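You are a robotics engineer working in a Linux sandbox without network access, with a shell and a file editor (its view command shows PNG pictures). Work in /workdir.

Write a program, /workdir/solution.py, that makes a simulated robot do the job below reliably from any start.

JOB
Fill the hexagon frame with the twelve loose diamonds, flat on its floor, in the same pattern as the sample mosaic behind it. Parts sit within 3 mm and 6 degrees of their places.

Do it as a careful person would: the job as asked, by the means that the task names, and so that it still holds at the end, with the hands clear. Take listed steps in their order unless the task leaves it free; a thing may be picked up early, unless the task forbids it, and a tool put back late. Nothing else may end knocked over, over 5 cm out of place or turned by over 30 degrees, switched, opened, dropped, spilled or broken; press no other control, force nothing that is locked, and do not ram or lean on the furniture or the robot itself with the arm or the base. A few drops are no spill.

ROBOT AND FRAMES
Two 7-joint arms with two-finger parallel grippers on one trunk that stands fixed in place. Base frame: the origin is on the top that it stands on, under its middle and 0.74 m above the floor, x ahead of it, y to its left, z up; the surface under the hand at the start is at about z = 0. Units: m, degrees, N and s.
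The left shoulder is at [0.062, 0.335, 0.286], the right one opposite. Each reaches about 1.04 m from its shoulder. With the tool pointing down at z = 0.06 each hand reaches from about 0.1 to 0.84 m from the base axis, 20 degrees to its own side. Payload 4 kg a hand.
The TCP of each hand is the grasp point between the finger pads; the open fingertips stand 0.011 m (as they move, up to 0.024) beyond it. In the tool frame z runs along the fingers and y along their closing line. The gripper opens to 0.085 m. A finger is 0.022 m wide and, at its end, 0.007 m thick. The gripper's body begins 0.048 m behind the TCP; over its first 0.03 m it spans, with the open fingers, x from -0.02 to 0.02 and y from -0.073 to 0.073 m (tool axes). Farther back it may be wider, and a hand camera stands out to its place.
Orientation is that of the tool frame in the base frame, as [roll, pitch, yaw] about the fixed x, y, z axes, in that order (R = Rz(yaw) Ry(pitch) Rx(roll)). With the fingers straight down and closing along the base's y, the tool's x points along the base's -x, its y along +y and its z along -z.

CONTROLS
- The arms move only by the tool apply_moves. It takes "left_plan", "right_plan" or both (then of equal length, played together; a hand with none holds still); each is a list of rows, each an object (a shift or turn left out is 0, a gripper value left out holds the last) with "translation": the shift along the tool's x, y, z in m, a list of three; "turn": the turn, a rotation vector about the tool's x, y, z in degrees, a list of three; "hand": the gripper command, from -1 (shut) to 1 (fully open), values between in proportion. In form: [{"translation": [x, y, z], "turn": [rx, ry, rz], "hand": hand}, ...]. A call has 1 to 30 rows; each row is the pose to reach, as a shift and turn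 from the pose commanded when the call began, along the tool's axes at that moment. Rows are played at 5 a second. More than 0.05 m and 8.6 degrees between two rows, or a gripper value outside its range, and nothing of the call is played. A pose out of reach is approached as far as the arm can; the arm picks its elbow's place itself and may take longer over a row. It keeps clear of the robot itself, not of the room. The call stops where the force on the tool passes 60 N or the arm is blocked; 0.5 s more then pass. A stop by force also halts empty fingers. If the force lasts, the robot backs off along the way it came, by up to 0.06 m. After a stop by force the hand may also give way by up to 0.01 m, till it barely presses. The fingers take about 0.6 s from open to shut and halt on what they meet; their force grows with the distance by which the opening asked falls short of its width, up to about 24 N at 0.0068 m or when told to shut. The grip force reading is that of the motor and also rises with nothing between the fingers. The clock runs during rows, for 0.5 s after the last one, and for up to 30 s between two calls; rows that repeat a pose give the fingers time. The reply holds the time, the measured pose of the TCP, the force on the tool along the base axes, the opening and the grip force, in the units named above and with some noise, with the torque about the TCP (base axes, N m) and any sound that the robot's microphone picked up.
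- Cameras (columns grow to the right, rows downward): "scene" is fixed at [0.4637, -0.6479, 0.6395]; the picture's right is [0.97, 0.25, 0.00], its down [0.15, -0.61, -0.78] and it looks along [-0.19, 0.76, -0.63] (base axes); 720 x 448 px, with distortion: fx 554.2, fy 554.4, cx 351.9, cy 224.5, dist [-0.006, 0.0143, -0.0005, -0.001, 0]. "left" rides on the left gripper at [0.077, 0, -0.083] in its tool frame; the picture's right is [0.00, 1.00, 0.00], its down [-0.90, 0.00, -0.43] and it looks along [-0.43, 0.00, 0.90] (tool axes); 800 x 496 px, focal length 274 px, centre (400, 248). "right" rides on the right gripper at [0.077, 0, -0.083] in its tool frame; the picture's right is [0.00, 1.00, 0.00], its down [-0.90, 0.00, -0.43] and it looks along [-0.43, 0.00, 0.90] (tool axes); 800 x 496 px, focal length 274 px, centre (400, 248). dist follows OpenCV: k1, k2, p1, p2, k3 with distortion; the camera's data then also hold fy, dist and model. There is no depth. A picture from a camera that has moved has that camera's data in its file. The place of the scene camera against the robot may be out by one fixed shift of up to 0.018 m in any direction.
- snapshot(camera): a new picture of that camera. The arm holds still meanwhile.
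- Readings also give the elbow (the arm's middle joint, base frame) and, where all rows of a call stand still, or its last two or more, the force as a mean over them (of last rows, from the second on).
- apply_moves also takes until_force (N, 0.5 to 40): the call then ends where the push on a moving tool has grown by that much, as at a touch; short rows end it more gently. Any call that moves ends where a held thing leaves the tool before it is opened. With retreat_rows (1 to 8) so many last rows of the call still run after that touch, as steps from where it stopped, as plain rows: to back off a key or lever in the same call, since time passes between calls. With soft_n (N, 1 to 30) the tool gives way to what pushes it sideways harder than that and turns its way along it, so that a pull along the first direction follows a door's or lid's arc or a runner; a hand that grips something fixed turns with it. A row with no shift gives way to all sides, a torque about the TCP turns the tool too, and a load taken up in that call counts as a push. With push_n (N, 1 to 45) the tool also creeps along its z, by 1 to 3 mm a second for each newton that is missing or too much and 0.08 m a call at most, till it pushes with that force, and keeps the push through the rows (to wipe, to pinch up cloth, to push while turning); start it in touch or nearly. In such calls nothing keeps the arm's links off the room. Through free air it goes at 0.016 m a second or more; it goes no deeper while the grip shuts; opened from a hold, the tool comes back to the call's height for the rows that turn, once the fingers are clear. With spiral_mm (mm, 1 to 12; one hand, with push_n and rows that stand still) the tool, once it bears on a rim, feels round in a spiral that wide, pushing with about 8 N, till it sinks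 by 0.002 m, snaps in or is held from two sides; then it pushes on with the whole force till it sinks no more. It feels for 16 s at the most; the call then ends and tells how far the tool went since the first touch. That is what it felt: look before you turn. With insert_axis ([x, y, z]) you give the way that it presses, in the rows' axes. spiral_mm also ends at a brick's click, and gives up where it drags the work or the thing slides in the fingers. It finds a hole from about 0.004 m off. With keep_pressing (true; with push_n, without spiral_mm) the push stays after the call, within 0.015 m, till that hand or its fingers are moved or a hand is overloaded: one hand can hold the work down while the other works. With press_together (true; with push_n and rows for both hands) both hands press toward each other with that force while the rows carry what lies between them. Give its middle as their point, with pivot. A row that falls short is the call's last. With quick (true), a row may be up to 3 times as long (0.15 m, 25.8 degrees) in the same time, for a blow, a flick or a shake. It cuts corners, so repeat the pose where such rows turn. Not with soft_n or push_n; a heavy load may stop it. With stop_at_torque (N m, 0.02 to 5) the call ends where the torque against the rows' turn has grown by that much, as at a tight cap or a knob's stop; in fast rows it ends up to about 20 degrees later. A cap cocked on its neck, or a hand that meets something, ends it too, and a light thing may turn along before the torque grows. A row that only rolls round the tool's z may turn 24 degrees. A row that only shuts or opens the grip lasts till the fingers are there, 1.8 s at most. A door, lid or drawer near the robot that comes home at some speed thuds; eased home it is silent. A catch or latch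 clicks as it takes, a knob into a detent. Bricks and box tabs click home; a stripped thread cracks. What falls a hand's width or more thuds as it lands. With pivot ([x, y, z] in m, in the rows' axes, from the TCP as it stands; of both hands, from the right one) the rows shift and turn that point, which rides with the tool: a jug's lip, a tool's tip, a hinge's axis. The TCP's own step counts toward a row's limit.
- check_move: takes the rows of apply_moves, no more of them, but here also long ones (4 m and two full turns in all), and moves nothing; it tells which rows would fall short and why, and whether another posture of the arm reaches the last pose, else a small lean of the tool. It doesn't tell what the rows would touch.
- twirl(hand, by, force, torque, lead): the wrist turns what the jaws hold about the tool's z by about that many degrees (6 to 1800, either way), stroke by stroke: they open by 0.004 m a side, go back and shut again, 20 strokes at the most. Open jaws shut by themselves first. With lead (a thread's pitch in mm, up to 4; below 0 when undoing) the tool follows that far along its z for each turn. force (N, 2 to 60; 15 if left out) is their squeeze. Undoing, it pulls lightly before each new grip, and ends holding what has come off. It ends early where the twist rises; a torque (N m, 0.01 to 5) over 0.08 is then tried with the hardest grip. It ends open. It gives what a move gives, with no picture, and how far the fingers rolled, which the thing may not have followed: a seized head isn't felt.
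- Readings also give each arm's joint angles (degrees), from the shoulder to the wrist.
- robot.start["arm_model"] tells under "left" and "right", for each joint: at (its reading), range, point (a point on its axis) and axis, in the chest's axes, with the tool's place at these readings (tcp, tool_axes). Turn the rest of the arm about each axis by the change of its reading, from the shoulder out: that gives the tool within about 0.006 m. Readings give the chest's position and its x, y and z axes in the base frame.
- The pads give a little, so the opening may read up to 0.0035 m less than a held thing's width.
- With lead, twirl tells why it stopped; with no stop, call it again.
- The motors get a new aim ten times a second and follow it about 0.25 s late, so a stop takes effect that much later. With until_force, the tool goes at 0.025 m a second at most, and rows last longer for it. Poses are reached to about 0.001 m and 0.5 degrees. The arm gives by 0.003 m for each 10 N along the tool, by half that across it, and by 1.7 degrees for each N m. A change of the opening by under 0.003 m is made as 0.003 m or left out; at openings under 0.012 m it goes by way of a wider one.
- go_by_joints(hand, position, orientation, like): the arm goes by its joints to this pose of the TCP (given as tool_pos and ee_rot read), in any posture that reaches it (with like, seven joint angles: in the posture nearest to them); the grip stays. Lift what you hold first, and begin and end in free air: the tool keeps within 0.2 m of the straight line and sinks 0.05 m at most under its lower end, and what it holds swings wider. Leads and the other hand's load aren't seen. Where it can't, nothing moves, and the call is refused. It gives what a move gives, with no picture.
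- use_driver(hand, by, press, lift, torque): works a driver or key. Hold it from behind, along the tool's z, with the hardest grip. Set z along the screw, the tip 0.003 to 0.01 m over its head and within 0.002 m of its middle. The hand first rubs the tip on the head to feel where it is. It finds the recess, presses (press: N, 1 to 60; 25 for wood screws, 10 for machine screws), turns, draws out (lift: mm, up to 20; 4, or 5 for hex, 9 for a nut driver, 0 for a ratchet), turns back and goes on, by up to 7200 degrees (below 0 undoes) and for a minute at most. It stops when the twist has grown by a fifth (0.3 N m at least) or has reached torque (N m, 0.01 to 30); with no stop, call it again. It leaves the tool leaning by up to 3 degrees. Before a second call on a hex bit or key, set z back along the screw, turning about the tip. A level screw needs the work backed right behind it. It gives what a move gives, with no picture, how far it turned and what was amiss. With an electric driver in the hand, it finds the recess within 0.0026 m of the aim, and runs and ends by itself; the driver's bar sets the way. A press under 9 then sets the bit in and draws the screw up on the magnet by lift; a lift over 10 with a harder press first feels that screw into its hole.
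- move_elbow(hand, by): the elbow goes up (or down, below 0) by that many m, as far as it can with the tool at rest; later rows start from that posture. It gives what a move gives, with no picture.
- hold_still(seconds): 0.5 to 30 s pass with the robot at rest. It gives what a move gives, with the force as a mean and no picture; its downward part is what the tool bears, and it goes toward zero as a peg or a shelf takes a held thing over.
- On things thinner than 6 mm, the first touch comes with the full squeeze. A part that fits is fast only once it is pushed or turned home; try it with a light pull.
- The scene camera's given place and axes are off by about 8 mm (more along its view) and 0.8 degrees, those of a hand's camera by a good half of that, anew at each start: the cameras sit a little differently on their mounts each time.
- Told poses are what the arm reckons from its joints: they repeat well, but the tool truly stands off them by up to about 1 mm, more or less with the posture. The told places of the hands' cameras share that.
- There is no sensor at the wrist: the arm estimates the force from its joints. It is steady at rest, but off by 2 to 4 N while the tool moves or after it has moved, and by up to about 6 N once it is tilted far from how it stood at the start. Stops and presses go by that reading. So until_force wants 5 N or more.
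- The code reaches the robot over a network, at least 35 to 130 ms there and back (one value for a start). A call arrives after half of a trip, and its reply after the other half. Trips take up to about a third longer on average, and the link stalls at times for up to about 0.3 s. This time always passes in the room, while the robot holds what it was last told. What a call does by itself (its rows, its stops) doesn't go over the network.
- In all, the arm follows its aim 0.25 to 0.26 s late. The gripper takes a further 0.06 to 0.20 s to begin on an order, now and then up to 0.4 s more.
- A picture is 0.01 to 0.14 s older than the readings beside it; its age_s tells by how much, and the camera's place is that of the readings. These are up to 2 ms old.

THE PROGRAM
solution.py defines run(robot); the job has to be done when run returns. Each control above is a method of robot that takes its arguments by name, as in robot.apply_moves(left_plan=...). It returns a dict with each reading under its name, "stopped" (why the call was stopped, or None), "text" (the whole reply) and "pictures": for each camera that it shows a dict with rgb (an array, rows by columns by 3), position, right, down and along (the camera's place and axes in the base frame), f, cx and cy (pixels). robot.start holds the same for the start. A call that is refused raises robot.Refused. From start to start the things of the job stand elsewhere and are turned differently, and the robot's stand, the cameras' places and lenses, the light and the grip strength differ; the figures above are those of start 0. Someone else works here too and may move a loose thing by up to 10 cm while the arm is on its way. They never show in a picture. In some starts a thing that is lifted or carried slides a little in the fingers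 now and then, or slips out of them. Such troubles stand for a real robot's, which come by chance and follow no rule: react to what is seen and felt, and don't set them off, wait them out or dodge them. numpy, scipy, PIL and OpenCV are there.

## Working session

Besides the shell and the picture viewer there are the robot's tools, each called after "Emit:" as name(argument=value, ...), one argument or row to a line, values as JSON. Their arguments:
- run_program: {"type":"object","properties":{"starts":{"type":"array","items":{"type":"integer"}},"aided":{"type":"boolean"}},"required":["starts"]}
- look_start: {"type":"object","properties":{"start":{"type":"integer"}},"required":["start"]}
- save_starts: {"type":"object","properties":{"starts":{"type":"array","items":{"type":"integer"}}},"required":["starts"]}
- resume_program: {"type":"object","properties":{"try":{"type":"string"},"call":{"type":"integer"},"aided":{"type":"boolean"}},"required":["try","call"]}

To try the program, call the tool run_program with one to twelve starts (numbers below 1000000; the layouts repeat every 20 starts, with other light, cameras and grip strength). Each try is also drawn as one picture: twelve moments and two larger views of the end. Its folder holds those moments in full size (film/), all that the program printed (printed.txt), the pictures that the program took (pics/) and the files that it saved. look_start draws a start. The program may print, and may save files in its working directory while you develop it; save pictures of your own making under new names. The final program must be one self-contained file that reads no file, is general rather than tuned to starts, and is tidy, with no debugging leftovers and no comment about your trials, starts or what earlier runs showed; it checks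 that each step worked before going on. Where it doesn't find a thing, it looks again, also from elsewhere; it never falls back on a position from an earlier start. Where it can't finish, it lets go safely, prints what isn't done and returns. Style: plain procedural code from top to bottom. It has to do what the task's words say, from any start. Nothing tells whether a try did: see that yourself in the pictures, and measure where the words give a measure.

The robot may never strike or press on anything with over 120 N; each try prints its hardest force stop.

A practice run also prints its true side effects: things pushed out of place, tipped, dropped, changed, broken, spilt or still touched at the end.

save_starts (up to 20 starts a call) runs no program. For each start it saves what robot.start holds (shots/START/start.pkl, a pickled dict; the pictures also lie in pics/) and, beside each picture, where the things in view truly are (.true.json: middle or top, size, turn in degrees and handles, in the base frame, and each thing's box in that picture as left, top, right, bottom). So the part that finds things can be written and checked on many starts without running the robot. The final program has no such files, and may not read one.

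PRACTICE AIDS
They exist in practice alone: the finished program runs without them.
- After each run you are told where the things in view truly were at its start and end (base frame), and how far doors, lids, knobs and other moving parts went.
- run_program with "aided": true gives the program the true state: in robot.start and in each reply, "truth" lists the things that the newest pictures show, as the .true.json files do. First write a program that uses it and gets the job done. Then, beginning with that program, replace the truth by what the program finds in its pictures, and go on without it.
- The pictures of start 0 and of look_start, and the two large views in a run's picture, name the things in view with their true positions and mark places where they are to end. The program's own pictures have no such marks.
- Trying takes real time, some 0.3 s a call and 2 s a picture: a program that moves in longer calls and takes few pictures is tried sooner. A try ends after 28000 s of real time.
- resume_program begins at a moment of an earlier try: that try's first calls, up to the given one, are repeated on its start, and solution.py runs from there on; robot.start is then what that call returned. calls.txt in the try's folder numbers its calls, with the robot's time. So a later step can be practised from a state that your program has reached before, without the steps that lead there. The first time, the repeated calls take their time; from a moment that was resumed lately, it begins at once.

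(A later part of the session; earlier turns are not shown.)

```bash
cd /workdir && cat src/e_stock.py src/f_handle.py
```

```text
# ---------------------------------------------------------------- keeping track of the diamonds

SURE = 0.45             # the confidence at which a diamond counts as seen
SYMMETRIES = [np.eye(4), spin(180), FLIP, spin(180) @ FLIP]
TILTED = [spin(yaw) @ pose(turn=np.array([np.cos(way), np.sin(way), 0]) * tilt) @ lie
          for lie, yaws in ((np.eye(4), range(0, 180, 15)), (LYING[0], range(0, 360, 15)))
          for yaw in yaws for tilt, count in ((14, 6), (28, 12), (42, 16)) for way in np.arange(count) * 2 * np.pi / count]


def frame_middle():
    return world['frame']['pose'][:3, 3]


def sits_at(piece, slot):
    errors = [change(slot['pose'] @ symmetry, piece['pose']) for symmetry in SYMMETRIES]
    return piece['colour'] == slot['colour'] and any(length(shift) < 0.0025 and length(turn) < 5 for shift, turn in errors)


def seated(piece):
    return any(sits_at(piece, slot) for slot in world['slots'])


def open_slots():
    """The lowest diamonds come first: the fingers need room beside each that they set in."""
    slots = [slot for slot in world['slots'] if not any(sits_at(piece, slot) for piece in world['pieces'])]
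    return sorted(slots, key=lambda slot: HEIGHT[slot['colour']])


def over_frame(piece):
    return length(piece['pose'][:2, 3] - frame_middle()[:2]) < OUTER + 0.025


def standing(piece):
    return abs(piece['pose'][2, 2]) > 0.9995 and abs(piece['pose'][2, 3] - HEIGHT[piece['colour']] / 2) < 0.001


def missing_colours():
    count = lambda items, colour: sum(item['colour'] == colour for item in items)
    return [colour for colour in HEIGHT if count(world['pieces'], colour) < count(world['slots'], colour)]


def forget(piece):
    world['pieces'] = [other for other in world['pieces'] if other is not piece]


def admit(trials, least):
    """Takes the surest trials for the diamonds that are missing."""
    for piece in sorted(trials, key=lambda trial: -trial['share']):
        if (piece['share'] > least and piece['colour'] in missing_colours()
                and clearance(obstacles(), carried(piece['pose'], piece['points'])) > -0.003):
            world['pieces'].append(piece)


def shows(views, piece):
    """Whether enough of the piece is in plain view to judge it."""
    marks = [measure_edges(view, piece, obstacles(), 0.001) for view in views]
    return sum((found['scale'] > 0.9e3).sum() for found in marks if found is not None) >= 9


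def register(view, hiding=()):
    """Corrects the view's pose by the frame, if that shows in it."""
    fit([view], [world['frame']], [(view, view['told'], leeway((0.0007, 0.0007, 0.0004), 0.12))],
        (0.002, 0.001, 0.001), [*world['pieces'], *hiding])


def look_down(hand, place, height, roll=None):
    """A view with the camera nearly over the place, or None if the arm can't get there."""
    terms = arm_terms(hand, pointing_down((*place[:2], height), 0))
    terms[3] = np.clip(arm_terms(hand, world['aim'][hand])[3], 50, 310) if roll is None else roll
    goal = from_terms(hand, terms) @ pose((-0.045, 0, 0))
    if not reachable(hand, [goal]) or not travel(hand, goal, OPEN):
        return None
    return look(hand)


def look_round(hand, place):
    """Views of a place from several sides."""
    rolls = sorted((60, 135, 210, 285), reverse=bool(arm_terms(hand, world['aim'][hand])[3] > 170))
    views = []
    for roll in rolls:
        for inward in (0, 0.06, 0.12):
            way = frame_middle()[:2] - place[:2]
            middle = place[:2] + way * min(inward / (length(way) + 1e-6), 1)
            goal = from_terms(hand, [*arm_terms(hand, pointing_down((*middle, 0.13), 0))[:3], roll, 0, 0])
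            goal = raised(goal, 0.06 * (clearance(obstacles(), carried(goal, gripper_shape(OPEN)['points'])) < 0.02))
            if reachable(hand, [goal]) and travel(hand, goal, OPEN):
                views.append(look(hand))
                register(views[-1])
                break
    return views


def take_stock(hand, place):
    """Looks round a place, checks the diamonds that were there and seeks those that are missing."""
    views = look_round(hand, place)
    if not views:
        return
    doubted = [piece for piece in world['pieces'] if length(piece['pose'][:2, 3] - place[:2]) < 0.15
               and shows(views, piece) and track(views, piece, obstacles(piece)) < SURE + 0.1]
    for piece in doubted:
        forget(piece)
    trials = []
    for turns in ([], UPRIGHT + LYING, TILTED):
        if missing_colours() and len(turns):
            trials += fallen_diamonds(views, missing_colours(), place, obstacles(), turns)
        trials += recall(views, doubted)
        admit(trials, SURE + 0.15)
    admit(trials, SURE)
    admit(recall(views, doubted), SURE - 0.1)


def recall(views, pieces):
    """Trials for missing diamonds where these were, and in the open slots."""
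    trials = [thing(DIAMOND[old['colour']], old['pose'], colour=old['colour'])
              for old in pieces + open_slots() if old['colour'] in missing_colours()]
    for trial in trials:
        trial['share'] = track(views, trial, obstacles())
    return trials


def survey(hand, shift=0.0):
    """Views of the whole table top."""
    views = []
    for x, y, lean in ((0.42, 0.2, 0), (0.42, -0.02, 0), (0.42, -0.24, 0), (0.29, -0.2, 20), (0.29, -0.02, 20), (0.33, 0.16, 25)):
        goal = pointing_down((x + shift, y * SIDE[hand], 0.23 - shift), 35 * SIDE[hand] * (y > 0.1), lean)
        if reachable(hand, [goal]) and go(hand, goal, gap=OPEN):
            views.append(look(hand))
    return views


def seek_diamonds(views):
    spots = grid(np.arange(0.0, 0.66, 0.004), np.arange(-0.45, 0.5, 0.004))
    admit(standing_diamonds(views, missing_colours(), spots, obstacles()), SURE - 0.05)


def seek_missing(hand):
    """Searches the whole table for the diamonds that are missing, from afar and then from near."""
    for shift in (0.02, 0.05):
        if missing_colours():
            seek_diamonds(survey(hand, shift))
    for offset in ((0, 0), (0, 0.22), (-0.13, 0.1), (-0.13, -0.1), (0, -0.22), (0.13, -0.14), (0.13, 0.14)):
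        if missing_colours():
            take_stock(hand, frame_middle() + (*offset, 0))


def calibrate(hand, views=()):
    """Finds the camera's true place on the hand, and how this arm reckons the frame's place."""
    for turn in (0, 20):
        views = list(views)
        for roll, height in ((150, 0.17), (60, 0.17), (60, 0.085), (150, 0.085), (240, 0.085), (240, 0.17)):
            terms = arm_terms(hand, pointing_down((*frame_middle()[:2], height), 0))
            if go(hand, from_terms(hand, [*terms[:3], roll + turn, 0, 0]), gap=OPEN):
                views.append(look(hand))
        frame = fit_mount(views, world['frame'], world['pieces']) if views else None
        if frame is not None:
            if not world['calibrated']:
                world['frame']['pose'] = frame['pose']
            world['bias'][hand] = world['frame']['pose'] @ np.linalg.inv(frame['pose'])
            world['aim'][hand] = world['bias'][hand] @ world['aim'][hand]
            world['calibrated'].append(hand)
            return views
    return None


def use(hand):
    """Makes this the working hand."""
    if world['hand'] != hand:
        bring_in(hand)
    return hand in world['calibrated'] or calibrate(hand) is not None


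def study_sample(hand, views):
    """Finds the sample, looks at it from the front and notes the slots that its pattern gives."""
    x, y = frame_middle()[:2]
    model = find_sample(views, grid(np.arange(x + 0.08, x + 0.42, 0.005), np.arange(y - 0.35, y + 0.35, 0.005)),
                        range(-60, 61, 4))
    for back, height in ((0.05, 0.2), (0.07, 0.22), (0.09, 0.19)) if model else ():
        place, yaw = model['pose'][:3, 3], heading(model['pose'])
        goal = pointing_down((*place[:2], height), yaw) @ pose((back, 0, 0))
        if not 20 < arm_terms(hand, goal)[3] < 340:
            goal = from_terms(hand, [*arm_terms(hand, goal)[:3], 25, 0, 0])
        if not go(hand, raised(world['aim'][hand], max(height - world['aim'][hand][2, 3], 0)), goal):
            continue
        view = look(hand)
        model = find_sample([view], square(place, 0.03, 0.003), yaw + np.arange(-12, 13, 3)) or model
        pattern = read_pattern(view, model)
        if pattern:
            world['fixtures'].append({'solids': [model['bulk']], 'pose': model['pose']})
            world['slots'] = [{'colour': colour, 'pose': world['frame']['pose'] @ where} for colour, where in pattern]
            return True
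    return False


# ---------------------------------------------------------------- handling a diamond

BITE = 0.0065           # how far the fingertips reach down a diamond
CARRY = 0.052           # the height of its underside on the way
LET_GO = 0.006          # how much the fingers open to let go


def grasps(piece):
    """The ways to grip a piece: the tool's pose in the piece's frame, and the width gripped."""
    height = HEIGHT[piece['colour']]
    for yaw in (60, 120, 240, 300):
        for end in ((0, 0, 1), (0, 0, -1)):
            wall = spin(yaw)[:3, 0]
            for face, across, depth, width in ((np.array(end), wall, height, WIDTH), (wall, np.array(end), WIDTH, height)):
                grasp = pose(face * (depth / 2 - BITE + fingertip(width)))
                grasp[:3, :3] = np.c_[np.cross(across, -face), across, -face]
                if (piece['pose'] @ grasp)[2, 2] < -0.5:
                    yield grasp, width


def room(tool, gap, others):
    """How far the gripper keeps from the other things at this pose and just before it."""
    points = gripper_shape(gap)['points']
    return clearance(others, np.concatenate([carried(backed(tool, way), points) for way in (0, 0.015, 0.04)]))


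def widest_opening(tool, width, others):
    for spare, least in ((0.018, 0.002), (0.012, 0.0012), (0.007, 0.0008)):
        if room(tool, width + spare, others) > least:
            return width + spare
    return None


def free_spots(piece):
    """Bare places on the table near the frame, the nearest to the piece first."""
    spots = square(frame_middle(), 0.24, 0.02)
    away = length(spots - frame_middle()[:2])
    spots = spots[(away > 0.14) & (away < 0.24) & (spots[:, 0] > 0.18)]
    others = obstacles(piece)
    spots = [spot for spot in spots if clearance(others, ring(polygon(0.045, 12) + spot, 0.011)) > 0.01
             and first_hit(others, ring([spot], 0.3), ring([spot], 0.001))[0] > 1]
    return sorted(spots, key=lambda spot: length(spot - piece['pose'][:2, 3]))


def table_poses(piece, grasp, width):
    """Poses in which the gripped piece may be let go so that it then stands on the table. One that
    is gripped by its top and bottom is set on an edge, past the point where it tips upright."""
    tipping = np.degrees(np.arctan2(width, WIDTH)) + 8
    tilts = (0,) if width == WIDTH else (tipping, -tipping)
    for spot in free_spots(piece)[:40:4]:
        for yaw in range(0, 360, 30):
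            for tilt in tilts:
                where = pointing_down((*spot, 0), yaw) @ pose(turn=(tilt, 0, 0)) @ np.linalg.inv(grasp)
                yield raised(where, 0.0003 - carried(where, piece['points'])[:, 2].min())


def effort(hand, start, end):
    """What speaks against a move: a long roll, a wrist near its stop, a lean to or from the
    shoulder, a camera far out over the table."""
    before, after = arm_terms(hand, start), arm_terms(hand, end)
    outward = spin(after[1])[:3, 0] @ end[:3, 2]
    camera_out = length(carried(end, (0.08, 0, -0.08))[:2] - frame_middle()[:2])
    return (abs(after[3] - before[3]) / 200 + max(abs(after[3] - 165) - 110, 0) / 15 + length(after[4:]) / 20
            + 3 * abs(outward) + 3 * length((end - start)[:2, 3]) + 20 * max(camera_out - 0.33, 0))


def destinations(hand, piece, grasp, width, slot):
    """Where the piece may go in this grasp, in the slot or else on the table; the easiest first."""
    poses = table_poses(piece, grasp, width) if slot is None else [slot['pose'] @ symmetry for symmetry in SYMMETRIES]
    poses = [(effort(hand, piece['pose'] @ grasp, where @ grasp), where) for where in poses if (where @ grasp)[2, 2] < -0.3]
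    others = obstacles(piece)
    for cost, where in sorted(poses, key=lambda entry: entry[0]):
        if room(where @ grasp, width + LET_GO, others) > 0.0008:
            yield cost, where


def plans(hand, piece, slot):
    """The ways in which this hand might move the piece, the easiest first."""
    found = []
    for grasp, width in grasps(piece):
        tool = piece['pose'] @ grasp
        wide = widest_opening(tool, width, obstacles(piece))
        for cost, where in islice(destinations(hand, piece, grasp, width, slot), 3) if wide else ():
            cost += effort(hand, world['aim'][hand], tool) + 100 * (width + 0.018 - wide)
            found.append({'cost': cost, 'grasp': grasp, 'width': width, 'wide': wide, 'where': where})
    return sorted(found, key=lambda plan: plan['cost'])


def feasible(hand, piece, plan):
    start, end = piece['pose'] @ plan['grasp'], plan['where'] @ plan['grasp']
    return reachable(hand, [backed(start, 0.06), start, raised(start, CARRY), raised(end, CARRY), end, backed(end, 0.04)])


def holding(hand, width):
    return abs(opening(hand) - width) < 0.002


def withdraw(hand, gap=None):
    """Opens to the gap, if one is given, and backs the fingers out."""
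    if gap is not None:
        set_gap(hand, gap)
    clear = backed(world['aim'][hand], 0.03)
    go(hand, clear, raised(clear, 0.03), step=0.015)


def pick(hand, piece, plan):
    """Grips the piece. Gives it as a thing in the tool frame, or None if that did not work."""
    grasp, others = plan['grasp'], obstacles(piece)
    if not travel(hand, backed(piece['pose'] @ grasp, 0.06), plan['wide']):
        return None
    for _ in range(4):
        view = look(hand)
        if track([view], piece, others) < SURE:
            break
        goal = piece['pose'] @ grasp
        shift, turn = change(view['pose'], goal)
        if (abs(shift) < (0.0025, 0.0015, 0.001)).all() and length(turn) < 4:
            set_gap(hand, 0)
            if holding(hand, plan['width']):
                inside = np.linalg.inv(grasp)
                inside[[0, 2], 3] = (np.linalg.inv(measured(hand)) @ piece['pose'])[[0, 2], 3]
                return thing(piece, inside)
            set_gap(hand, plan['wide'])
            break
        if not go(hand, backed(goal, 0.02)) or not go(hand, goal, step=0.004, until_force=TOUCH):
            break
    withdraw(hand)
    return None


def check_load(view, load):
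    """Updates where the held piece sits in the fingers. False if it is not to be seen there."""
    view = dict(view, gripper={'solids': []})
    view.pop('distances', None)
    axes, before = view['pose'][:3, :3], view['pose'] @ load['pose']
    stiff, free = thing(load, before), thing(load, before)
    own = load['pose'][:3, :3].T
    fit([view], [stiff], [(stiff, before, leeway((0.001, 0.0003, 0.0002), (0.1, 0.2, 0.2), own))], (0.0015, 0.001))
    steps = np.arange(-0.012, 0.0121, 0.001)
    nudge([view], free, grid(steps, [0], steps) @ axes.T, grid([0], range(-30, 31, 3), [0]) @ axes.T, 0.002)
    fit([view], [free], [(free, free['pose'], leeway((0.003, 0.0005, 0.003), (0.3, 5, 0.5), own))], (0.0015, 0.001, 0.001))
    shift, turn = change(stiff['pose'], free['pose'])
    slid = (length(shift) > 0.0025 or length(turn) > 2) and support([view], free) > support([view], stiff) + 0.03
    held = free if slid else stiff
    load['pose'] = np.linalg.inv(view['pose']) @ held['pose']
    return support([view], held) > SURE


def insert(hand, load, plan):
    """Sets the held piece into its slot, down to the floor. False if it is still held or was lost."""
    where, width = plan['where'], plan['width']
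    tops = [carried(piece['pose'], piece['points'])[:, 2].max() for piece in world['pieces']
            if length((piece['pose'] - where)[:2, 3]) < 0.045]
    for aside in ((0, 0), (0, 0), (0.001, 0), (-0.001, 0), (0, 0.001), (0, -0.001)):
        if not travel(hand, raised(where @ np.linalg.inv(load['pose']), CARRY - FLOOR), load=load):
            return False
        view = look(hand)
        if not holding(hand, width) or not check_load(view, load):
            return False
        register(view, [thing(load, view['pose'] @ load['pose'])])
        goal = where @ pose((*aside, 0)) @ np.linalg.inv(load['pose'])
        if room(goal, width + LET_GO, obstacles()) < 0.0003 or goal[2, 2] > -0.98:
            return False
        goal = view['told'] @ np.linalg.inv(view['pose']) @ goal
        if not go(hand, raised(goal, max([RIM, *tops]) + 0.004 - FLOOR), step=0.015):
            return False
        go(hand, raised(goal, -0.002), step=0.002, until_force=TOUCH)
        if not holding(hand, width):
            return False
        if measured(hand)[2, 3] - goal[2, 3] < 0.003:
            return True
    return False


def set_down(hand, load, plan, places):
    """Lowers the held piece to the table at the first of the places that the hand can reach.
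    Gives the pose in which it will stand, or None if it was lost."""
    for where in places:
        for _ in range(2):
            goal = where @ np.linalg.inv(load['pose'])
            if not reachable(hand, [raised(goal, CARRY), goal]) or not travel(hand, raised(goal, CARRY), load=load):
                break
            check_load(look(hand), load)
            goal = where @ np.linalg.inv(load['pose'])
            if holding(hand, plan['width']) and go(hand, raised(goal, 0.012), step=0.015):
                go(hand, goal, step=0.002, until_force=TOUCH)
                return where
        if not holding(hand, plan['width']):
            return None
    go(hand, raised(world['aim'][hand], -0.2), step=0.004, until_force=TOUCH)
    return None


def move_piece(hand, piece, plan, slot):
    """Takes the piece to the slot, or to the table without one. Then looks at what came of it."""
    load = pick(hand, piece, plan)
    if load is None:
        take_stock(hand, piece['pose'][:3, 3])
        return False
    forget(piece)
    done = slot is not None and insert(hand, load, plan)
    if not done and holding(hand, plan['width']):
        here = thing(load, measured(hand) @ load['pose'])
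        places = [where for _, where in islice(destinations(hand, here, plan['grasp'], plan['width'], None), 8)]
        done = set_down(hand, load, plan, places if slot else [plan['where'], *places]) is not None and slot is None
    place = (measured(hand) @ load['pose'])[:3, 3]
    withdraw(hand, plan['width'] + LET_GO)
    if done and slot is not None:
        piece['pose'] = plan['where']
        world['pieces'].append(piece)
        if frame_in_order(hand):
            return True
    take_stock(hand, place)
    return False


def frame_in_order(hand):
    """Looks whether the diamonds in the frame sit in their slots."""
    view = look_down(hand, frame_middle(), 0.11)
    if view is None:
        return False
    register(view)
    trials = [(piece, thing(piece, piece['pose'])) for piece in world['pieces'] if seated(piece) and shows([view], piece)]
    return all([track([view], trial, obstacles(piece)) > SURE and seated(trial) for piece, trial in trials])
```

```bash
cd /workdir && cat src/g_main.py dev/debug.py build.sh dev/off.py dev/util.py
```

```text
# ---------------------------------------------------------------- the job

def strain(hand, piece):
    """How ill the piece lies for this hand, with the bother of changing hands."""
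    reach = length(piece['pose'][:2, 3] - SHOULDER[hand])
    return 40 * max(0.26 - reach, 0) + 15 * max(reach - 0.68, 0) + (hand != world['hand']) + 2 * (not standing(piece))


def shift_one(pieces, slot):
    """Moves the handiest of the pieces to the slot; without a slot, or if it has fallen over, it is
    stood on the table. None if none can be moved, else whether it is now in the slot."""
    choices = sorted(((hand, piece) for hand in SIDE for piece in pieces), key=lambda choice: strain(*choice))
    for hand, piece in choices:
        target = slot if standing(piece) else None
        if not plans(hand, piece, target) or not use(hand):
            continue
        for plan in plans(hand, piece, target)[:10]:
            if feasible(hand, piece, plan):
                return move_piece(hand, piece, plan, target)
    return None


def in_the_way(place, height):
    """The seated diamonds next to a place that stand higher than the fingertips must go there."""
    near = [piece for piece in world['pieces'] if seated(piece) and length(piece['pose'][:2, 3] - place[:2]) < 0.055
            and FLOOR + HEIGHT[piece['colour']] > height - BITE - 0.001]
    return sorted(near, key=lambda piece: length(piece['pose'][:2, 3] - place[:2]) - HEIGHT[piece['colour']] * 5)


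def next_step():
    """Does what is due next. None if nothing can be done, else whether it added to the mosaic."""
    loose = [piece for piece in world['pieces'] if not seated(piece)]
    astray = sorted((piece for piece in loose if over_frame(piece)), key=lambda piece: -piece['pose'][2, 3])
    steps = [([piece], None) for piece in astray]
    for piece in astray:
        top = carried(piece['pose'], piece['points'])[:, 2].max()
        steps += [([other], None) for other in in_the_way(piece['pose'][:3, 3], top)]
    for slot in open_slots():
        fitting = [piece for piece in loose if piece['colour'] == slot['colour'] and not over_frame(piece)]
        if fitting and not any(clearance([piece], carried(slot['pose'], fitting[0]['points'])) < 0 for piece in astray):
            steps.append((fitting, slot))
            steps += [([other], None) for other in in_the_way(slot['pose'][:3, 3], FLOOR + HEIGHT[slot['colour']])]
    for pieces, slot in steps:
        result = shift_one(pieces, slot)
        if result is not None:
            return result
    return None


def prepare():
    """Brings the arms into order and finds the frame, the pattern and the diamonds.
    Gives what could not be done, if anything."""
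    for hand in ('left', 'right'):
        aim = world['aim'][hand]
        go(hand, raised(aim, max(0.33 - aim[2, 3], 0)), gap=OPEN)
        straighten(hand, 0 if hand == 'left' else -25)
        if hand == 'left':
            park(hand)
    hand = world['hand'] = 'right'
    views = []
    for shift in (0, 0.03, -0.03):
        views += survey(hand, shift)
        if 'frame' not in world:
            frame = find_frame(views)
            if frame is None:
                continue
            world['frame'] = frame
            world['fixtures'].append(frame)
        if hand not in world['calibrated']:
            views = calibrate(hand, views) or views
        if hand in world['calibrated'] and study_sample(hand, views):
            seek_diamonds(views)
            return None
    return 'the sample could not be read' if world['calibrated'] else 'the frame could not be made out'


def fill_frame():
    """Works till the mosaic is whole and a look from all round confirms it, or nothing more helps."""
    setbacks, searches, confirmed = 0, 0, False
    while setbacks < 30:
        if missing_colours() and searches < 3 and not any(over_frame(p) and not seated(p) for p in world['pieces']):
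            seek_missing(world['hand'])
            searches += bool(missing_colours())
        result = next_step()
        if result is None:
            if confirmed:
                break
            take_stock(world['hand'], frame_middle())
        confirmed = result is None
        setbacks += not result


def run(robot):
    world.clear()
    world.update(robot=robot, reply=robot.start, hand=None, mount={}, calibrated=[], fixtures=[], pieces=[], slots=[],
                 bias={hand: np.eye(4) for hand in SIDE})
    world['aim'] = {hand: measured(hand) for hand in SIDE}
    trouble = prepare()
    if trouble is None:
        fill_frame()
        if open_slots():
            trouble = 'these diamonds are not in place: ' + ', '.join(slot['colour'] for slot in open_slots())
    aim = world['aim'][world['hand']]
    go(world['hand'], raised(aim, max(0.22 - aim[2, 3], 0)), gap=OPEN)
    print('The mosaic is complete.' if trouble is None else f'Not done: {trouble}.')


# ================= development hooks (not in the final file)
import pickle as _pk, time as _tm, traceback as _tb
np.set_printoptions(precision=2, suppress=True, linewidth=200)
_LOG = []; _OUT = []; _T0 = _tm.process_time()
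def _say(*a): _OUT.append(f"[{world['reply']['time_s']:.0f}s #{len(_LOG)}] " + ' '.join(str(x) for x in a))
def _d(p):
    T = p['pose']; return f"{p['colour']}({T[0,3]*1e3:.1f},{T[1,3]*1e3:.1f},{T[2,3]*1e3:.1f} y{heading(T):.0f} t{np.degrees(np.arccos(min(1,abs(T[2,2])))):.0f})"
def _wrap(name, after=None, before=None):
    f = globals()[name]
    def g(*a, **k):
        b = before(*a, **k) if before else None
        r = f(*a, **k)
        if after: after(r, b, *a, **k)
        return r
    globals()[name] = g
def _lite(): return [(p['colour'], p['pose'].copy()) for p in world['pieces']]
def _view(v, b, picture, hand, tool, gap):
    import inspect
    pic = {k: x for k, x in picture.items() if k != 'rgb'}; pic['png'] = cv2.imencode('.png', picture['rgb'])[1]
    names = [f.function for f in inspect.stack(0) if f.function not in ('g', '_view', 'look')]
    v['n'] = len(_LOG)
    _LOG.append(dict(tag=names[0], hand=hand, pic=pic, tool=(tool[:3, 3], tool[:3, :3]), gap=gap, truth=None, t=world['reply']['time_s'], pieces=_lite()))
_wrap('make_view', _view)
def _play(r, b, hand, poses, gap=None, **o):
    R = world['reply']
    if not r and not (o and 'push' in str(R['stopped']) and len(poses) > 3 and 0):
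        _say('  short', hand, poses[-1][:3, 3] * 1e3, 'at', measured(hand)[:3, 3] * 1e3, str(R['stopped'])[:70], R[hand + '_wrist_force'], R[hand + '_finger_gap'], np.round(R[hand + '_joint angles']).astype(int))
_wrap('play', _play)
_wrap('reachable', lambda r, b, hand, stops: r or _say('  unreachable', hand, [arm_terms(hand, s)[[0, 1, 2, 3]].round(2).tolist() for s in stops[1:2] + stops[-1:]]))
_wrap('calibrate', lambda r, b, hand, *a: _say('calib', hand, r is not None, *[x * k for x, k in zip(change(world['mount'][hand]['told'], world['mount'][hand]['pose']), (1e3, 1))], 'frame', frame_middle() * 1e3, round(heading(world['frame']['pose']), 2), 'bias', world['bias'][hand][:2, :] @ np.r_[frame_middle(), 1] * 1e3 - frame_middle()[:2] * 1e3))
_wrap('study_sample', lambda r, b, *a: _say('sample', r, ''.join(s['colour'][1] for s in world['slots'])))
_wrap('admit', lambda r, b, trials, least: trials and _say('  admit', least, [f"{_d(p)}{p['share']:.2f}" for p in world['pieces'][b:]], 'next', [f"{_d(p)}{p['share']:.2f}" for p in sorted(trials, key=lambda t: -t['share']) if not any(p is q for q in world['pieces'])][:2]), lambda *a: len(world['pieces']))
_wrap('take_stock', lambda r, b, hand, place: _say('stock', place * 1e3, 'missing', missing_colours(), 'open', len(open_slots()), 'cpu', round(_tm.process_time() - b)), lambda *a: _tm.process_time())
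_TR = []
_wrap('track', lambda r, b, views, piece, others: _TR.append(f"{piece['colour'][:2]}{r:.2f}/{length((piece['pose'] - b)[:3, 3]) * 1e3:.1f}"), lambda v, p, o: p['pose'].copy())
_wrap('pick', lambda r, b, hand, piece, plan: _say('pick', hand, _d(piece), 'ok' if r else 'FAILED', _TR, 'gap', opening(hand), plan['wide'], 'roll', round(arm_terms(hand, piece['pose'] @ plan['grasp'])[3]), round(arm_terms(hand, plan['where'] @ plan['grasp'])[3])), lambda *a: _TR.clear())
def _load(r, b, view, load):
    w = Rotation.from_matrix(load['pose'][:3, :3] @ b[:3, :3].T).as_rotvec(degrees=True); s = (load['pose'] - b)[:3, 3] * 1e3
    _say('  load', r, s, w, 'SLID' if length(s) > 2.4 or length(w) > 1.9 else '')
_wrap('check_load', _load, lambda v, l: l['pose'].copy())
_wrap('register', lambda r, b, view, hiding=(): hiding and _say('  reg', (view['pose'] - view['told'])[:3, 3] * 1e3))
_wrap('insert', lambda r, b, hand, load, plan: _say('insert', 'ok' if r else 'FAILED', (measured(hand) @ load['pose'] - plan['where'])[:3, 3] * 1e3, world['reply'][hand + '_wrist_force']))
_wrap('set_down', lambda r, b, hand, *a: _say('set_down', r is not None, measured(hand)[:3, 3] * 1e3, arm_terms(hand, measured(hand)), np.round(world['reply'][hand + '_joint angles'])))
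_wrap('frame_in_order', lambda r, b, hand: _say('  order', r, ' '.join(_TR)), lambda *a: _TR.clear())
_wrap('bring_in', lambda r, b, hand: _say('bring_in', hand))
_wrap('seek_missing', None, lambda hand: _say('SEEK', missing_colours()))
_run = run
def run(robot):
    try: (globals().get('_test') or _run)(robot)
    except Exception: _OUT.append(_tb.format_exc()); print(_OUT[-1][-700:])
    open('trace.txt', 'w').write('\n'.join(_OUT))
    _pk.dump(_LOG, open('log.pkl', 'wb'))
    _pk.dump({k: world.get(k) for k in ('mount', 'bias', 'slots', 'fixtures', 'frame', 'calibrated', 'pieces')}, open('world.pkl', 'wb'))
    t = '\n'.join(_OUT)
    print('cpu', round(_tm.process_time() - _T0), 'pics', len(_LOG), {k: t.count(k) for k in ('FAILED', 'SLID', 'left the tool', 'stock', 'SEEK', 'bring_in', 'order False', 'unreachable')})
#!/bin/bash
# build.sh [final | extra-test-file]
cd /workdir; cat src/[a-x]_*.py > solution.py
if [ "$1" != final ]; then cat dev/debug.py >> solution.py; [ -n "$1" ] && cat "$1" >> solution.py; fi
python3 -c "import ast;ast.parse(open('solution.py').read())" && wc -l solution.py
import sys,time,glob; sys.path.insert(0,'/workdir/dev')
from util import *
for f in sorted(glob.glob('/workdir/src/[a-x]_*.py')): exec(compile(open(f).read(),f,'exec'))
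np.set_printoptions(precision=2,suppress=True,linewidth=170)
def mk(e):
    T=np.eye(4); T[:3,3],T[:3,:3]=e['tool']; v=make_view(e['pic'],e['hand'],T,e['gap']); v['e']=e; return v
def draw(v,items,k=1,grip=False,marks=None,others=()):
    im=cv2.resize(v['rgb'][:,:,::-1],None,fx=k,fy=k,interpolation=cv2.INTER_CUBIC)
    P=lambda p:tuple(np.round((np.clip(p,-3000,3000)*k+(k-1)/2)*16).astype(int))
    for it in items:
        if marks:
            m=measure_edges(v,it,[*items,*others],marks)
            if m is None: continue
            for p,n,o,t,c in zip(m['pixel'],m['normal'],m['offset'],m['trust'],m['crease']):
                q=p-o*n; d=n[::-1]*(-1,1)*3
                cv2.line(im,P(q-d),P(q+d),(255,128,0) if c else (0,200,0),1,16,4); cv2.circle(im,P(p),24,(0,0,255) if t>.5 else (255,0,255),-1,16,4)
        else:
            eye=carried(np.linalg.inv(it['pose']),camera(v)[:3,3])
            for a,b,n1,n2 in it['lines']:
                if max((eye-a)@n1,(eye-a)@n2)>0:
                    p=project(v,carried(it['pose'],[a,b]))[0]; cv2.line(im,P(p[0]),P(p[1]),(0,200,0),1,16,4)
    if grip:
        for s in v['gripper']['solids']:
            c=project(v,carried(v['pose'],s['corners']))[0].clip(-3000,3000)*k; cv2.polylines(im,[cv2.convexHull(c.astype(np.int32))],True,(0,0,255))
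    return im
def yaw_of(T): return np.degrees(np.arctan2(T[1,0],T[0,0]))
def truths(L,name='diamond'):
    D={}
    for e in L:
        for t in e['truth'] or []:
            if name in t['name']: D[tuple(t['centre'])]=t
    return list(D.values())
def opened(f):
    L=load(f'/workdir/runs/{f}/log.pkl'); M=pickle.load(open('/workdir/dev/mounts.pkl','rb'))
    world['mount']={h:M[f,h][0] for h in SIDE}
    return L,{h:thing(FRAME,M[f,h][1]) for h in SIDE}
RUNS=['006_start14','006_start10','005_start0','005_start2','005_start16']
import pickle,cv2,numpy as np
def load(path):
    L=pickle.load(open(path,'rb'))
    for e in L: e['pic']['rgb']=cv2.imdecode(e['pic'].pop('png'),1)
    return L
def sheet(ims,n,path='dev/m.jpg',q=88):
    ims=list(ims)+[np.zeros_like(ims[0])]*(-len(ims)%n)
    cv2.imwrite(path,np.vstack([np.hstack(ims[i:i+n]) for i in range(0,len(ims),n)]),[1,q])
def bgr(e): return e['pic']['rgb'][:,:,::-1].copy()
def label(im,t): cv2.putText(im,str(t),(3,14),0,0.5,(255,0,255),1); return im
```

Emit:
run_program(
  starts=[21,22,30,34,36],
)

```text
start 21: the program ran to its end; ended at 1477 s after 993 calls; force stops 0; side effects: none; picture: runs/008_start21/film.png
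truly, at the start (base frame, m): beige diamond middle [0.248, 0.146, 0.008], turned 105.0 degrees; beige diamond middle [0.296, -0.271, 0.008], turned -50.0 degrees; beige diamond middle [0.34, 0.249, 0.008], turned -80.0 degrees; beige diamond middle [0.279, 0.279, 0.008], turned -91.0 degrees; gold diamond middle [0.247, -0.15, 0.013], turned -103.0 degrees; gold diamond middle [0.384, -0.136, 0.013], turned 4.0 degrees; gold diamond middle [0.395, 0.149, 0.013], turned -70.0 degrees; gold diamond middle [0.395, -0.209, 0.013], turned -17.0 degrees; black diamond middle [0.451, 0.236, 0.017], turned 146.0 degrees; black diamond middle [0.174, -0.247, 0.017], turned -76.0 degrees; black diamond middle [0.135, -0.089, 0.017], turned -105.0 degrees; black diamond middle [0.155, 0.091, 0.017], turned -92.0 degrees; hexagon frame middle [0.285, -0.002, 0.011], turned -90.0 degrees; sample mosaic middle [0.549, -0.024, 0.068], turned -95.0 degrees; teal t-shirt middle [0.328, 0.612, 0.032], its own corners (two of the hem, then the upper outer ends) [[0.303, 0.584, 0.002], [0.313, 0.643, 0.001], [0.298, 0.702, 0.001], [0.372, 0.567, 0.001]], the middle of its top edge [0.343, 0.635, 0.061], 19% lying open
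truly, at the end (base frame, m): beige diamond middle [0.3, -0.028, 0.018], turned 120.0 degrees; beige diamond middle [0.271, 0.025, 0.018], turned -60.0 degrees; beige diamond middle [0.241, -0.028, 0.018], turned -60.0 degrees; beige diamond middle [0.426, 0.059, 0.008], turned -60.0 degrees; gold diamond middle [0.286, -0.053, 0.023], turned -180.0 degrees; gold diamond middle [0.252, 0.003, 0.028], turned -12.0 degrees; gold diamond middle [0.286, 0.05, 0.023], turned -180.0 degrees; gold diamond middle [0.315, -0.003, 0.023], turned 0.0 degrees; black diamond middle [0.33, -0.028, 0.027], turned 60.0 degrees; black diamond middle [0.271, -0.028, 0.027], turned -120.0 degrees; black diamond middle [0.124, -0.113, 0.014], turned -108.0 degrees; black diamond middle [0.426, -0.101, 0.017], turned -120.0 degrees; sample mosaic middle [0.549, -0.024, 0.068], turned -95.0 degrees; hexagon frame middle [0.285, -0.002, 0.011], turned -90.0 degrees; stamp holder middle [0.275, -0.622, 0.041], turned -90.0 degrees; letter s block middle [0.225, -0.482, 0.015], turned 5.0 degrees
Not done: these diamonds are not in place: beige, gold, black, black.
cpu 315 pics 274 {'FAILED': 12, 'SLID': 5, 'left the tool': 2, 'stock': 30, 'SEEK': 0, 'bring_in': 1, 'order False': 7, 'unreachable': 4}

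start 22: the program ran to its end; ended at 411 s after 284 calls; force stops 0; side effects: none; picture: runs/008_start22/film.png
truly, at the start (base frame, m): beige diamond middle [0.17, 0.123, 0.008], turned -82.0 degrees; beige diamond middle [0.366, -0.269, 0.008], turned -59.0 degrees; beige diamond middle [0.301, 0.276, 0.008], turned -52.0 degrees; beige diamond middle [0.089, 0.171, 0.008], turned -86.0 degrees; gold diamond middle [0.412, -0.063, 0.013], turned -124.0 degrees; gold diamond middle [0.394, -0.164, 0.013], turned -109.0 degrees; gold diamond middle [0.359, 0.186, 0.013], turned -76.0 degrees; gold diamond middle [0.229, -0.285, 0.013], turned -97.0 degrees; black diamond middle [0.435, 0.163, 0.017], turned -76.0 degrees; black diamond middle [0.117, -0.112, 0.017], turned -61.0 degrees; black diamond middle [0.218, -0.133, 0.017], turned -110.0 degrees; black diamond middle [0.291, 0.141, 0.017], turned -100.0 degrees; teal t-shirt middle [0.328, 0.611, 0.032], its own corners (two of the hem, then the upper outer ends) [[0.303, 0.584, 0.002], [0.313, 0.643, 0.001], [0.298, 0.702, 0.001], [0.372, 0.567, 0.001]], the middle of its top edge [0.343, 0.635, 0.061], 19% lying open; hexagon frame middle [0.285, -0.002, 0.011], turned -90.0 degrees; sample mosaic middle [0.553, -0.015, 0.068], turned -102.0 degrees
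truly, at the end (base frame, m): beige diamond middle [0.3, -0.027, 0.018], turned -60.0 degrees; beige diamond middle [0.329, 0.024, 0.018], turned -60.0 degrees; beige diamond middle [0.27, 0.023, 0.018], turned -59.0 degrees; beige diamond middle [0.241, -0.028, 0.018], turned -60.0 degrees; gold diamond middle [0.256, -0.002, 0.023], turned 180.0 degrees; gold diamond middle [0.286, -0.054, 0.023], turned -180.0 degrees; gold diamond middle [0.315, -0.002, 0.023], turned 0.0 degrees; gold diamond middle [0.284, 0.049, 0.023], turned 0.0 degrees; black diamond middle [0.24, 0.023, 0.027], turned -120.0 degrees; black diamond middle [0.33, -0.027, 0.027], turned -120.0 degrees; black diamond middle [0.3, 0.024, 0.027], turned -120.0 degrees; black diamond middle [0.271, -0.028, 0.027], turned -120.0 degrees; hexagon frame middle [0.285, -0.002, 0.011], turned -90.0 degrees; sample mosaic middle [0.553, -0.015, 0.068], turned -102.0 degrees; stamp holder middle [0.275, -0.622, 0.041], turned -90.0 degrees; letter s block middle [0.225, -0.482, 0.015], turned 5.0 degrees
The mosaic is complete.
cpu 39 pics 79 {'FAILED': 0, 'SLID': 0, 'left the tool': 0, 'stock': 3, 'SEEK': 0, 'bring_in': 1, 'order False': 2, 'unreachable': 0}

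start 30: the program ran to its end; ended at 421 s after 284 calls; force stops 0; side effects: none; picture: runs/008_start30/film.png
truly, at the start (base frame, m): beige diamond middle [0.127, 0.081, 0.008], turned -49.0 degrees; beige diamond middle [0.17, -0.217, 0.008], turned -110.0 degrees; beige diamond middle [0.286, 0.264, 0.008], turned -65.0 degrees; beige diamond middle [0.15, 0.246, 0.008], turned -75.0 degrees; gold diamond middle [0.231, -0.149, 0.013], turned -83.0 degrees; gold diamond middle [0.325, -0.158, 0.013], turned -48.0 degrees; gold diamond middle [0.433, 0.15, 0.013], turned -154.0 degrees; gold diamond middle [0.386, -0.264, 0.013], turned -70.0 degrees; black diamond middle [0.387, 0.227, 0.017], turned -111.0 degrees; black diamond middle [0.147, -0.132, 0.017], turned -113.0 degrees; black diamond middle [0.135, -0.033, 0.017], turned -133.0 degrees; black diamond middle [0.272, 0.142, 0.017], turned -96.0 degrees; sample mosaic middle [0.548, -0.024, 0.068], turned -61.0 degrees; hexagon frame middle [0.285, -0.002, 0.011], turned -90.0 degrees; teal t-shirt middle [0.328, 0.611, 0.032], its own corners (two of the hem, then the upper outer ends) [[0.303, 0.584, 0.002], [0.313, 0.643, 0.001], [0.298, 0.702, 0.001], [0.372, 0.567, 0.001]], the middle of its top edge [0.343, 0.635, 0.061], 19% lying open
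truly, at the end (base frame, m): beige diamond middle [0.3, -0.028, 0.018], turned -60.0 degrees; beige diamond middle [0.27, 0.024, 0.018], turned -60.0 degrees; beige diamond middle [0.33, 0.023, 0.018], turned -60.0 degrees; beige diamond middle [0.241, -0.029, 0.018], turned -60.0 degrees; gold diamond middle [0.256, -0.003, 0.023], turned 0.0 degrees; gold diamond middle [0.314, -0.003, 0.023], turned 0.0 degrees; gold diamond middle [0.286, -0.054, 0.023], turned -180.0 degrees; gold diamond middle [0.285, 0.049, 0.023], turned 0.0 degrees; black diamond middle [0.242, 0.023, 0.027], turned -120.0 degrees; black diamond middle [0.271, -0.028, 0.027], turned -120.0 degrees; black diamond middle [0.33, -0.028, 0.027], turned -120.0 degrees; black diamond middle [0.301, 0.024, 0.027], turned -120.0 degrees; hexagon frame middle [0.285, -0.002, 0.011], turned -90.0 degrees; sample mosaic middle [0.548, -0.024, 0.068], turned -61.0 degrees; stamp holder middle [0.275, -0.622, 0.041], turned -90.0 degrees; letter s block middle [0.225, -0.482, 0.015], turned 5.0 degrees
The mosaic is complete.
cpu 40 pics 79 {'FAILED': 0, 'SLID': 1, 'left the tool': 0, 'stock': 3, 'SEEK': 0, 'bring_in': 1, 'order False': 2, 'unreachable': 1}

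start 34: the program ran to its end; ended at 427 s after 293 calls; force stops 0; side effects: none; picture: runs/008_start34/film.png
truly, at the start (base frame, m): beige diamond middle [0.104, 0.076, 0.008], turned 40.0 degrees; beige diamond middle [0.34, -0.216, 0.008], turned -69.0 degrees; beige diamond middle [0.278, 0.188, 0.008], turned -86.0 degrees; beige diamond middle [0.191, 0.287, 0.008], turned -86.0 degrees; gold diamond middle [0.334, -0.086, 0.013], turned 12.0 degrees; gold diamond middle [0.458, -0.047, 0.013], turned -111.0 degrees; gold diamond middle [0.439, 0.207, 0.013], turned 60.0 degrees; gold diamond middle [0.419, -0.221, 0.013], turned -122.0 degrees; black diamond middle [0.433, 0.297, 0.017], turned -78.0 degrees; black diamond middle [0.19, -0.058, 0.017], turned -65.0 degrees; black diamond middle [0.256, -0.139, 0.017], turned -104.0 degrees; black diamond middle [0.345, 0.202, 0.017], turned -92.0 degrees; hexagon frame middle [0.335, 0.048, 0.011], turned -90.0 degrees; teal t-shirt middle [0.378, 0.661, 0.032], its own corners (two of the hem, then the upper outer ends) [[0.353, 0.634, 0.002], [0.363, 0.693, 0.001], [0.348, 0.752, 0.001], [0.422, 0.617, 0.001]], the middle of its top edge [0.393, 0.685, 0.061], 19% lying open; sample mosaic middle [0.6, -0.028, 0.068], turned -117.0 degrees
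truly, at the end (base frame, m): beige diamond middle [0.32, 0.074, 0.018], turned -60.0 degrees; beige diamond middle [0.291, 0.022, 0.018], turned -59.0 degrees; beige diamond middle [0.35, 0.022, 0.018], turned -60.0 degrees; beige diamond middle [0.38, 0.074, 0.018], turned -60.0 degrees; gold diamond middle [0.335, -0.003, 0.023], turned 0.0 degrees; gold diamond middle [0.305, 0.048, 0.023], turned 0.0 degrees; gold diamond middle [0.364, 0.048, 0.023], turned 0.0 degrees; gold diamond middle [0.335, 0.1, 0.023], turned -179.0 degrees; black diamond middle [0.29, 0.074, 0.027], turned -120.0 degrees; black diamond middle [0.38, 0.023, 0.027], turned -120.0 degrees; black diamond middle [0.349, 0.074, 0.027], turned -120.0 degrees; black diamond middle [0.321, 0.023, 0.027], turned -120.0 degrees; hexagon frame middle [0.335, 0.048, 0.011], turned -90.0 degrees; sample mosaic middle [0.6, -0.028, 0.068], turned -117.0 degrees; stamp holder middle [0.325, -0.572, 0.041], turned -90.0 degrees
The mosaic is complete.
cpu 38 pics 79 {'FAILED': 0, 'SLID': 0, 'left the tool': 0, 'stock': 3, 'SEEK': 0, 'bring_in': 1, 'order False': 2, 'unreachable': 8}

start 36: the program ran to its end; ended at 412 s after 291 calls; force stops 0; side effects: none; picture: runs/008_start36/film.png
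truly, at the start (base frame, m): beige diamond middle [0.139, 0.168, 0.008], turned -53.0 degrees; beige diamond middle [0.368, -0.103, 0.008], turned -66.0 degrees; beige diamond middle [0.272, 0.352, 0.008], turned -102.0 degrees; beige diamond middle [0.183, 0.329, 0.008], turned -80.0 degrees; gold diamond middle [0.189, -0.066, 0.013], turned -98.0 degrees; gold diamond middle [0.299, -0.05, 0.013], turned -102.0 degrees; gold diamond middle [0.362, 0.231, 0.013], turned 90.0 degrees; gold diamond middle [0.443, -0.114, 0.013], turned -76.0 degrees; black diamond middle [0.378, 0.312, 0.017], turned -88.0 degrees; black diamond middle [0.126, -0.03, 0.017], turned -114.0 degrees; black diamond middle [0.113, 0.078, 0.017], turned -87.0 degrees; black diamond middle [0.281, 0.24, 0.017], turned -106.0 degrees; sample mosaic middle [0.522, 0.113, 0.068], turned -115.0 degrees; hexagon frame middle [0.285, 0.098, 0.011], turned -90.0 degrees; teal t-shirt middle [0.328, 0.712, 0.032], its own corners (two of the hem, then the upper outer ends) [[0.302, 0.684, 0.002], [0.313, 0.743, 0.001], [0.298, 0.802, 0.001], [0.372, 0.667, 0.001]], the middle of its top edge [0.343, 0.735, 0.061], 19% lying open; letter e block middle [0.285, -0.312, 0.015], turned -96.0 degrees
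truly, at the end (base frame, m): beige diamond middle [0.241, 0.073, 0.018], turned -60.0 degrees; beige diamond middle [0.3, 0.073, 0.018], turned -60.0 degrees; beige diamond middle [0.271, 0.125, 0.018], turned -60.0 degrees; beige diamond middle [0.33, 0.124, 0.018], turned -60.0 degrees; gold diamond middle [0.256, 0.098, 0.023], turned 180.0 degrees; gold diamond middle [0.315, 0.098, 0.023], turned 180.0 degrees; gold diamond middle [0.286, 0.15, 0.023], turned -180.0 degrees; gold diamond middle [0.286, 0.047, 0.023], turned 0.0 degrees; black diamond middle [0.241, 0.124, 0.027], turned -120.0 degrees; black diamond middle [0.33, 0.073, 0.027], turned -120.0 degrees; black diamond middle [0.271, 0.073, 0.027], turned -120.0 degrees; black diamond middle [0.3, 0.125, 0.027], turned -120.0 degrees; hexagon frame middle [0.285, 0.098, 0.011], turned -90.0 degrees; sample mosaic middle [0.522, 0.113, 0.068], turned -115.0 degrees; teal t-shirt middle [0.328, 0.712, 0.032], its own corners (two of the hem, then the upper outer ends) [[0.302, 0.684, 0.002], [0.313, 0.743, 0.001], [0.298, 0.802, 0.001], [0.372, 0.667, 0.001]], the middle of its top edge [0.343, 0.735, 0.061], 19% lying open
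The mosaic is complete.
cpu 42 pics 79 {'FAILED': 1, 'SLID': 0, 'left the tool': 0, 'stock': 4, 'SEEK': 0, 'bring_in': 0, 'order False': 2, 'unreachable': 3}
```

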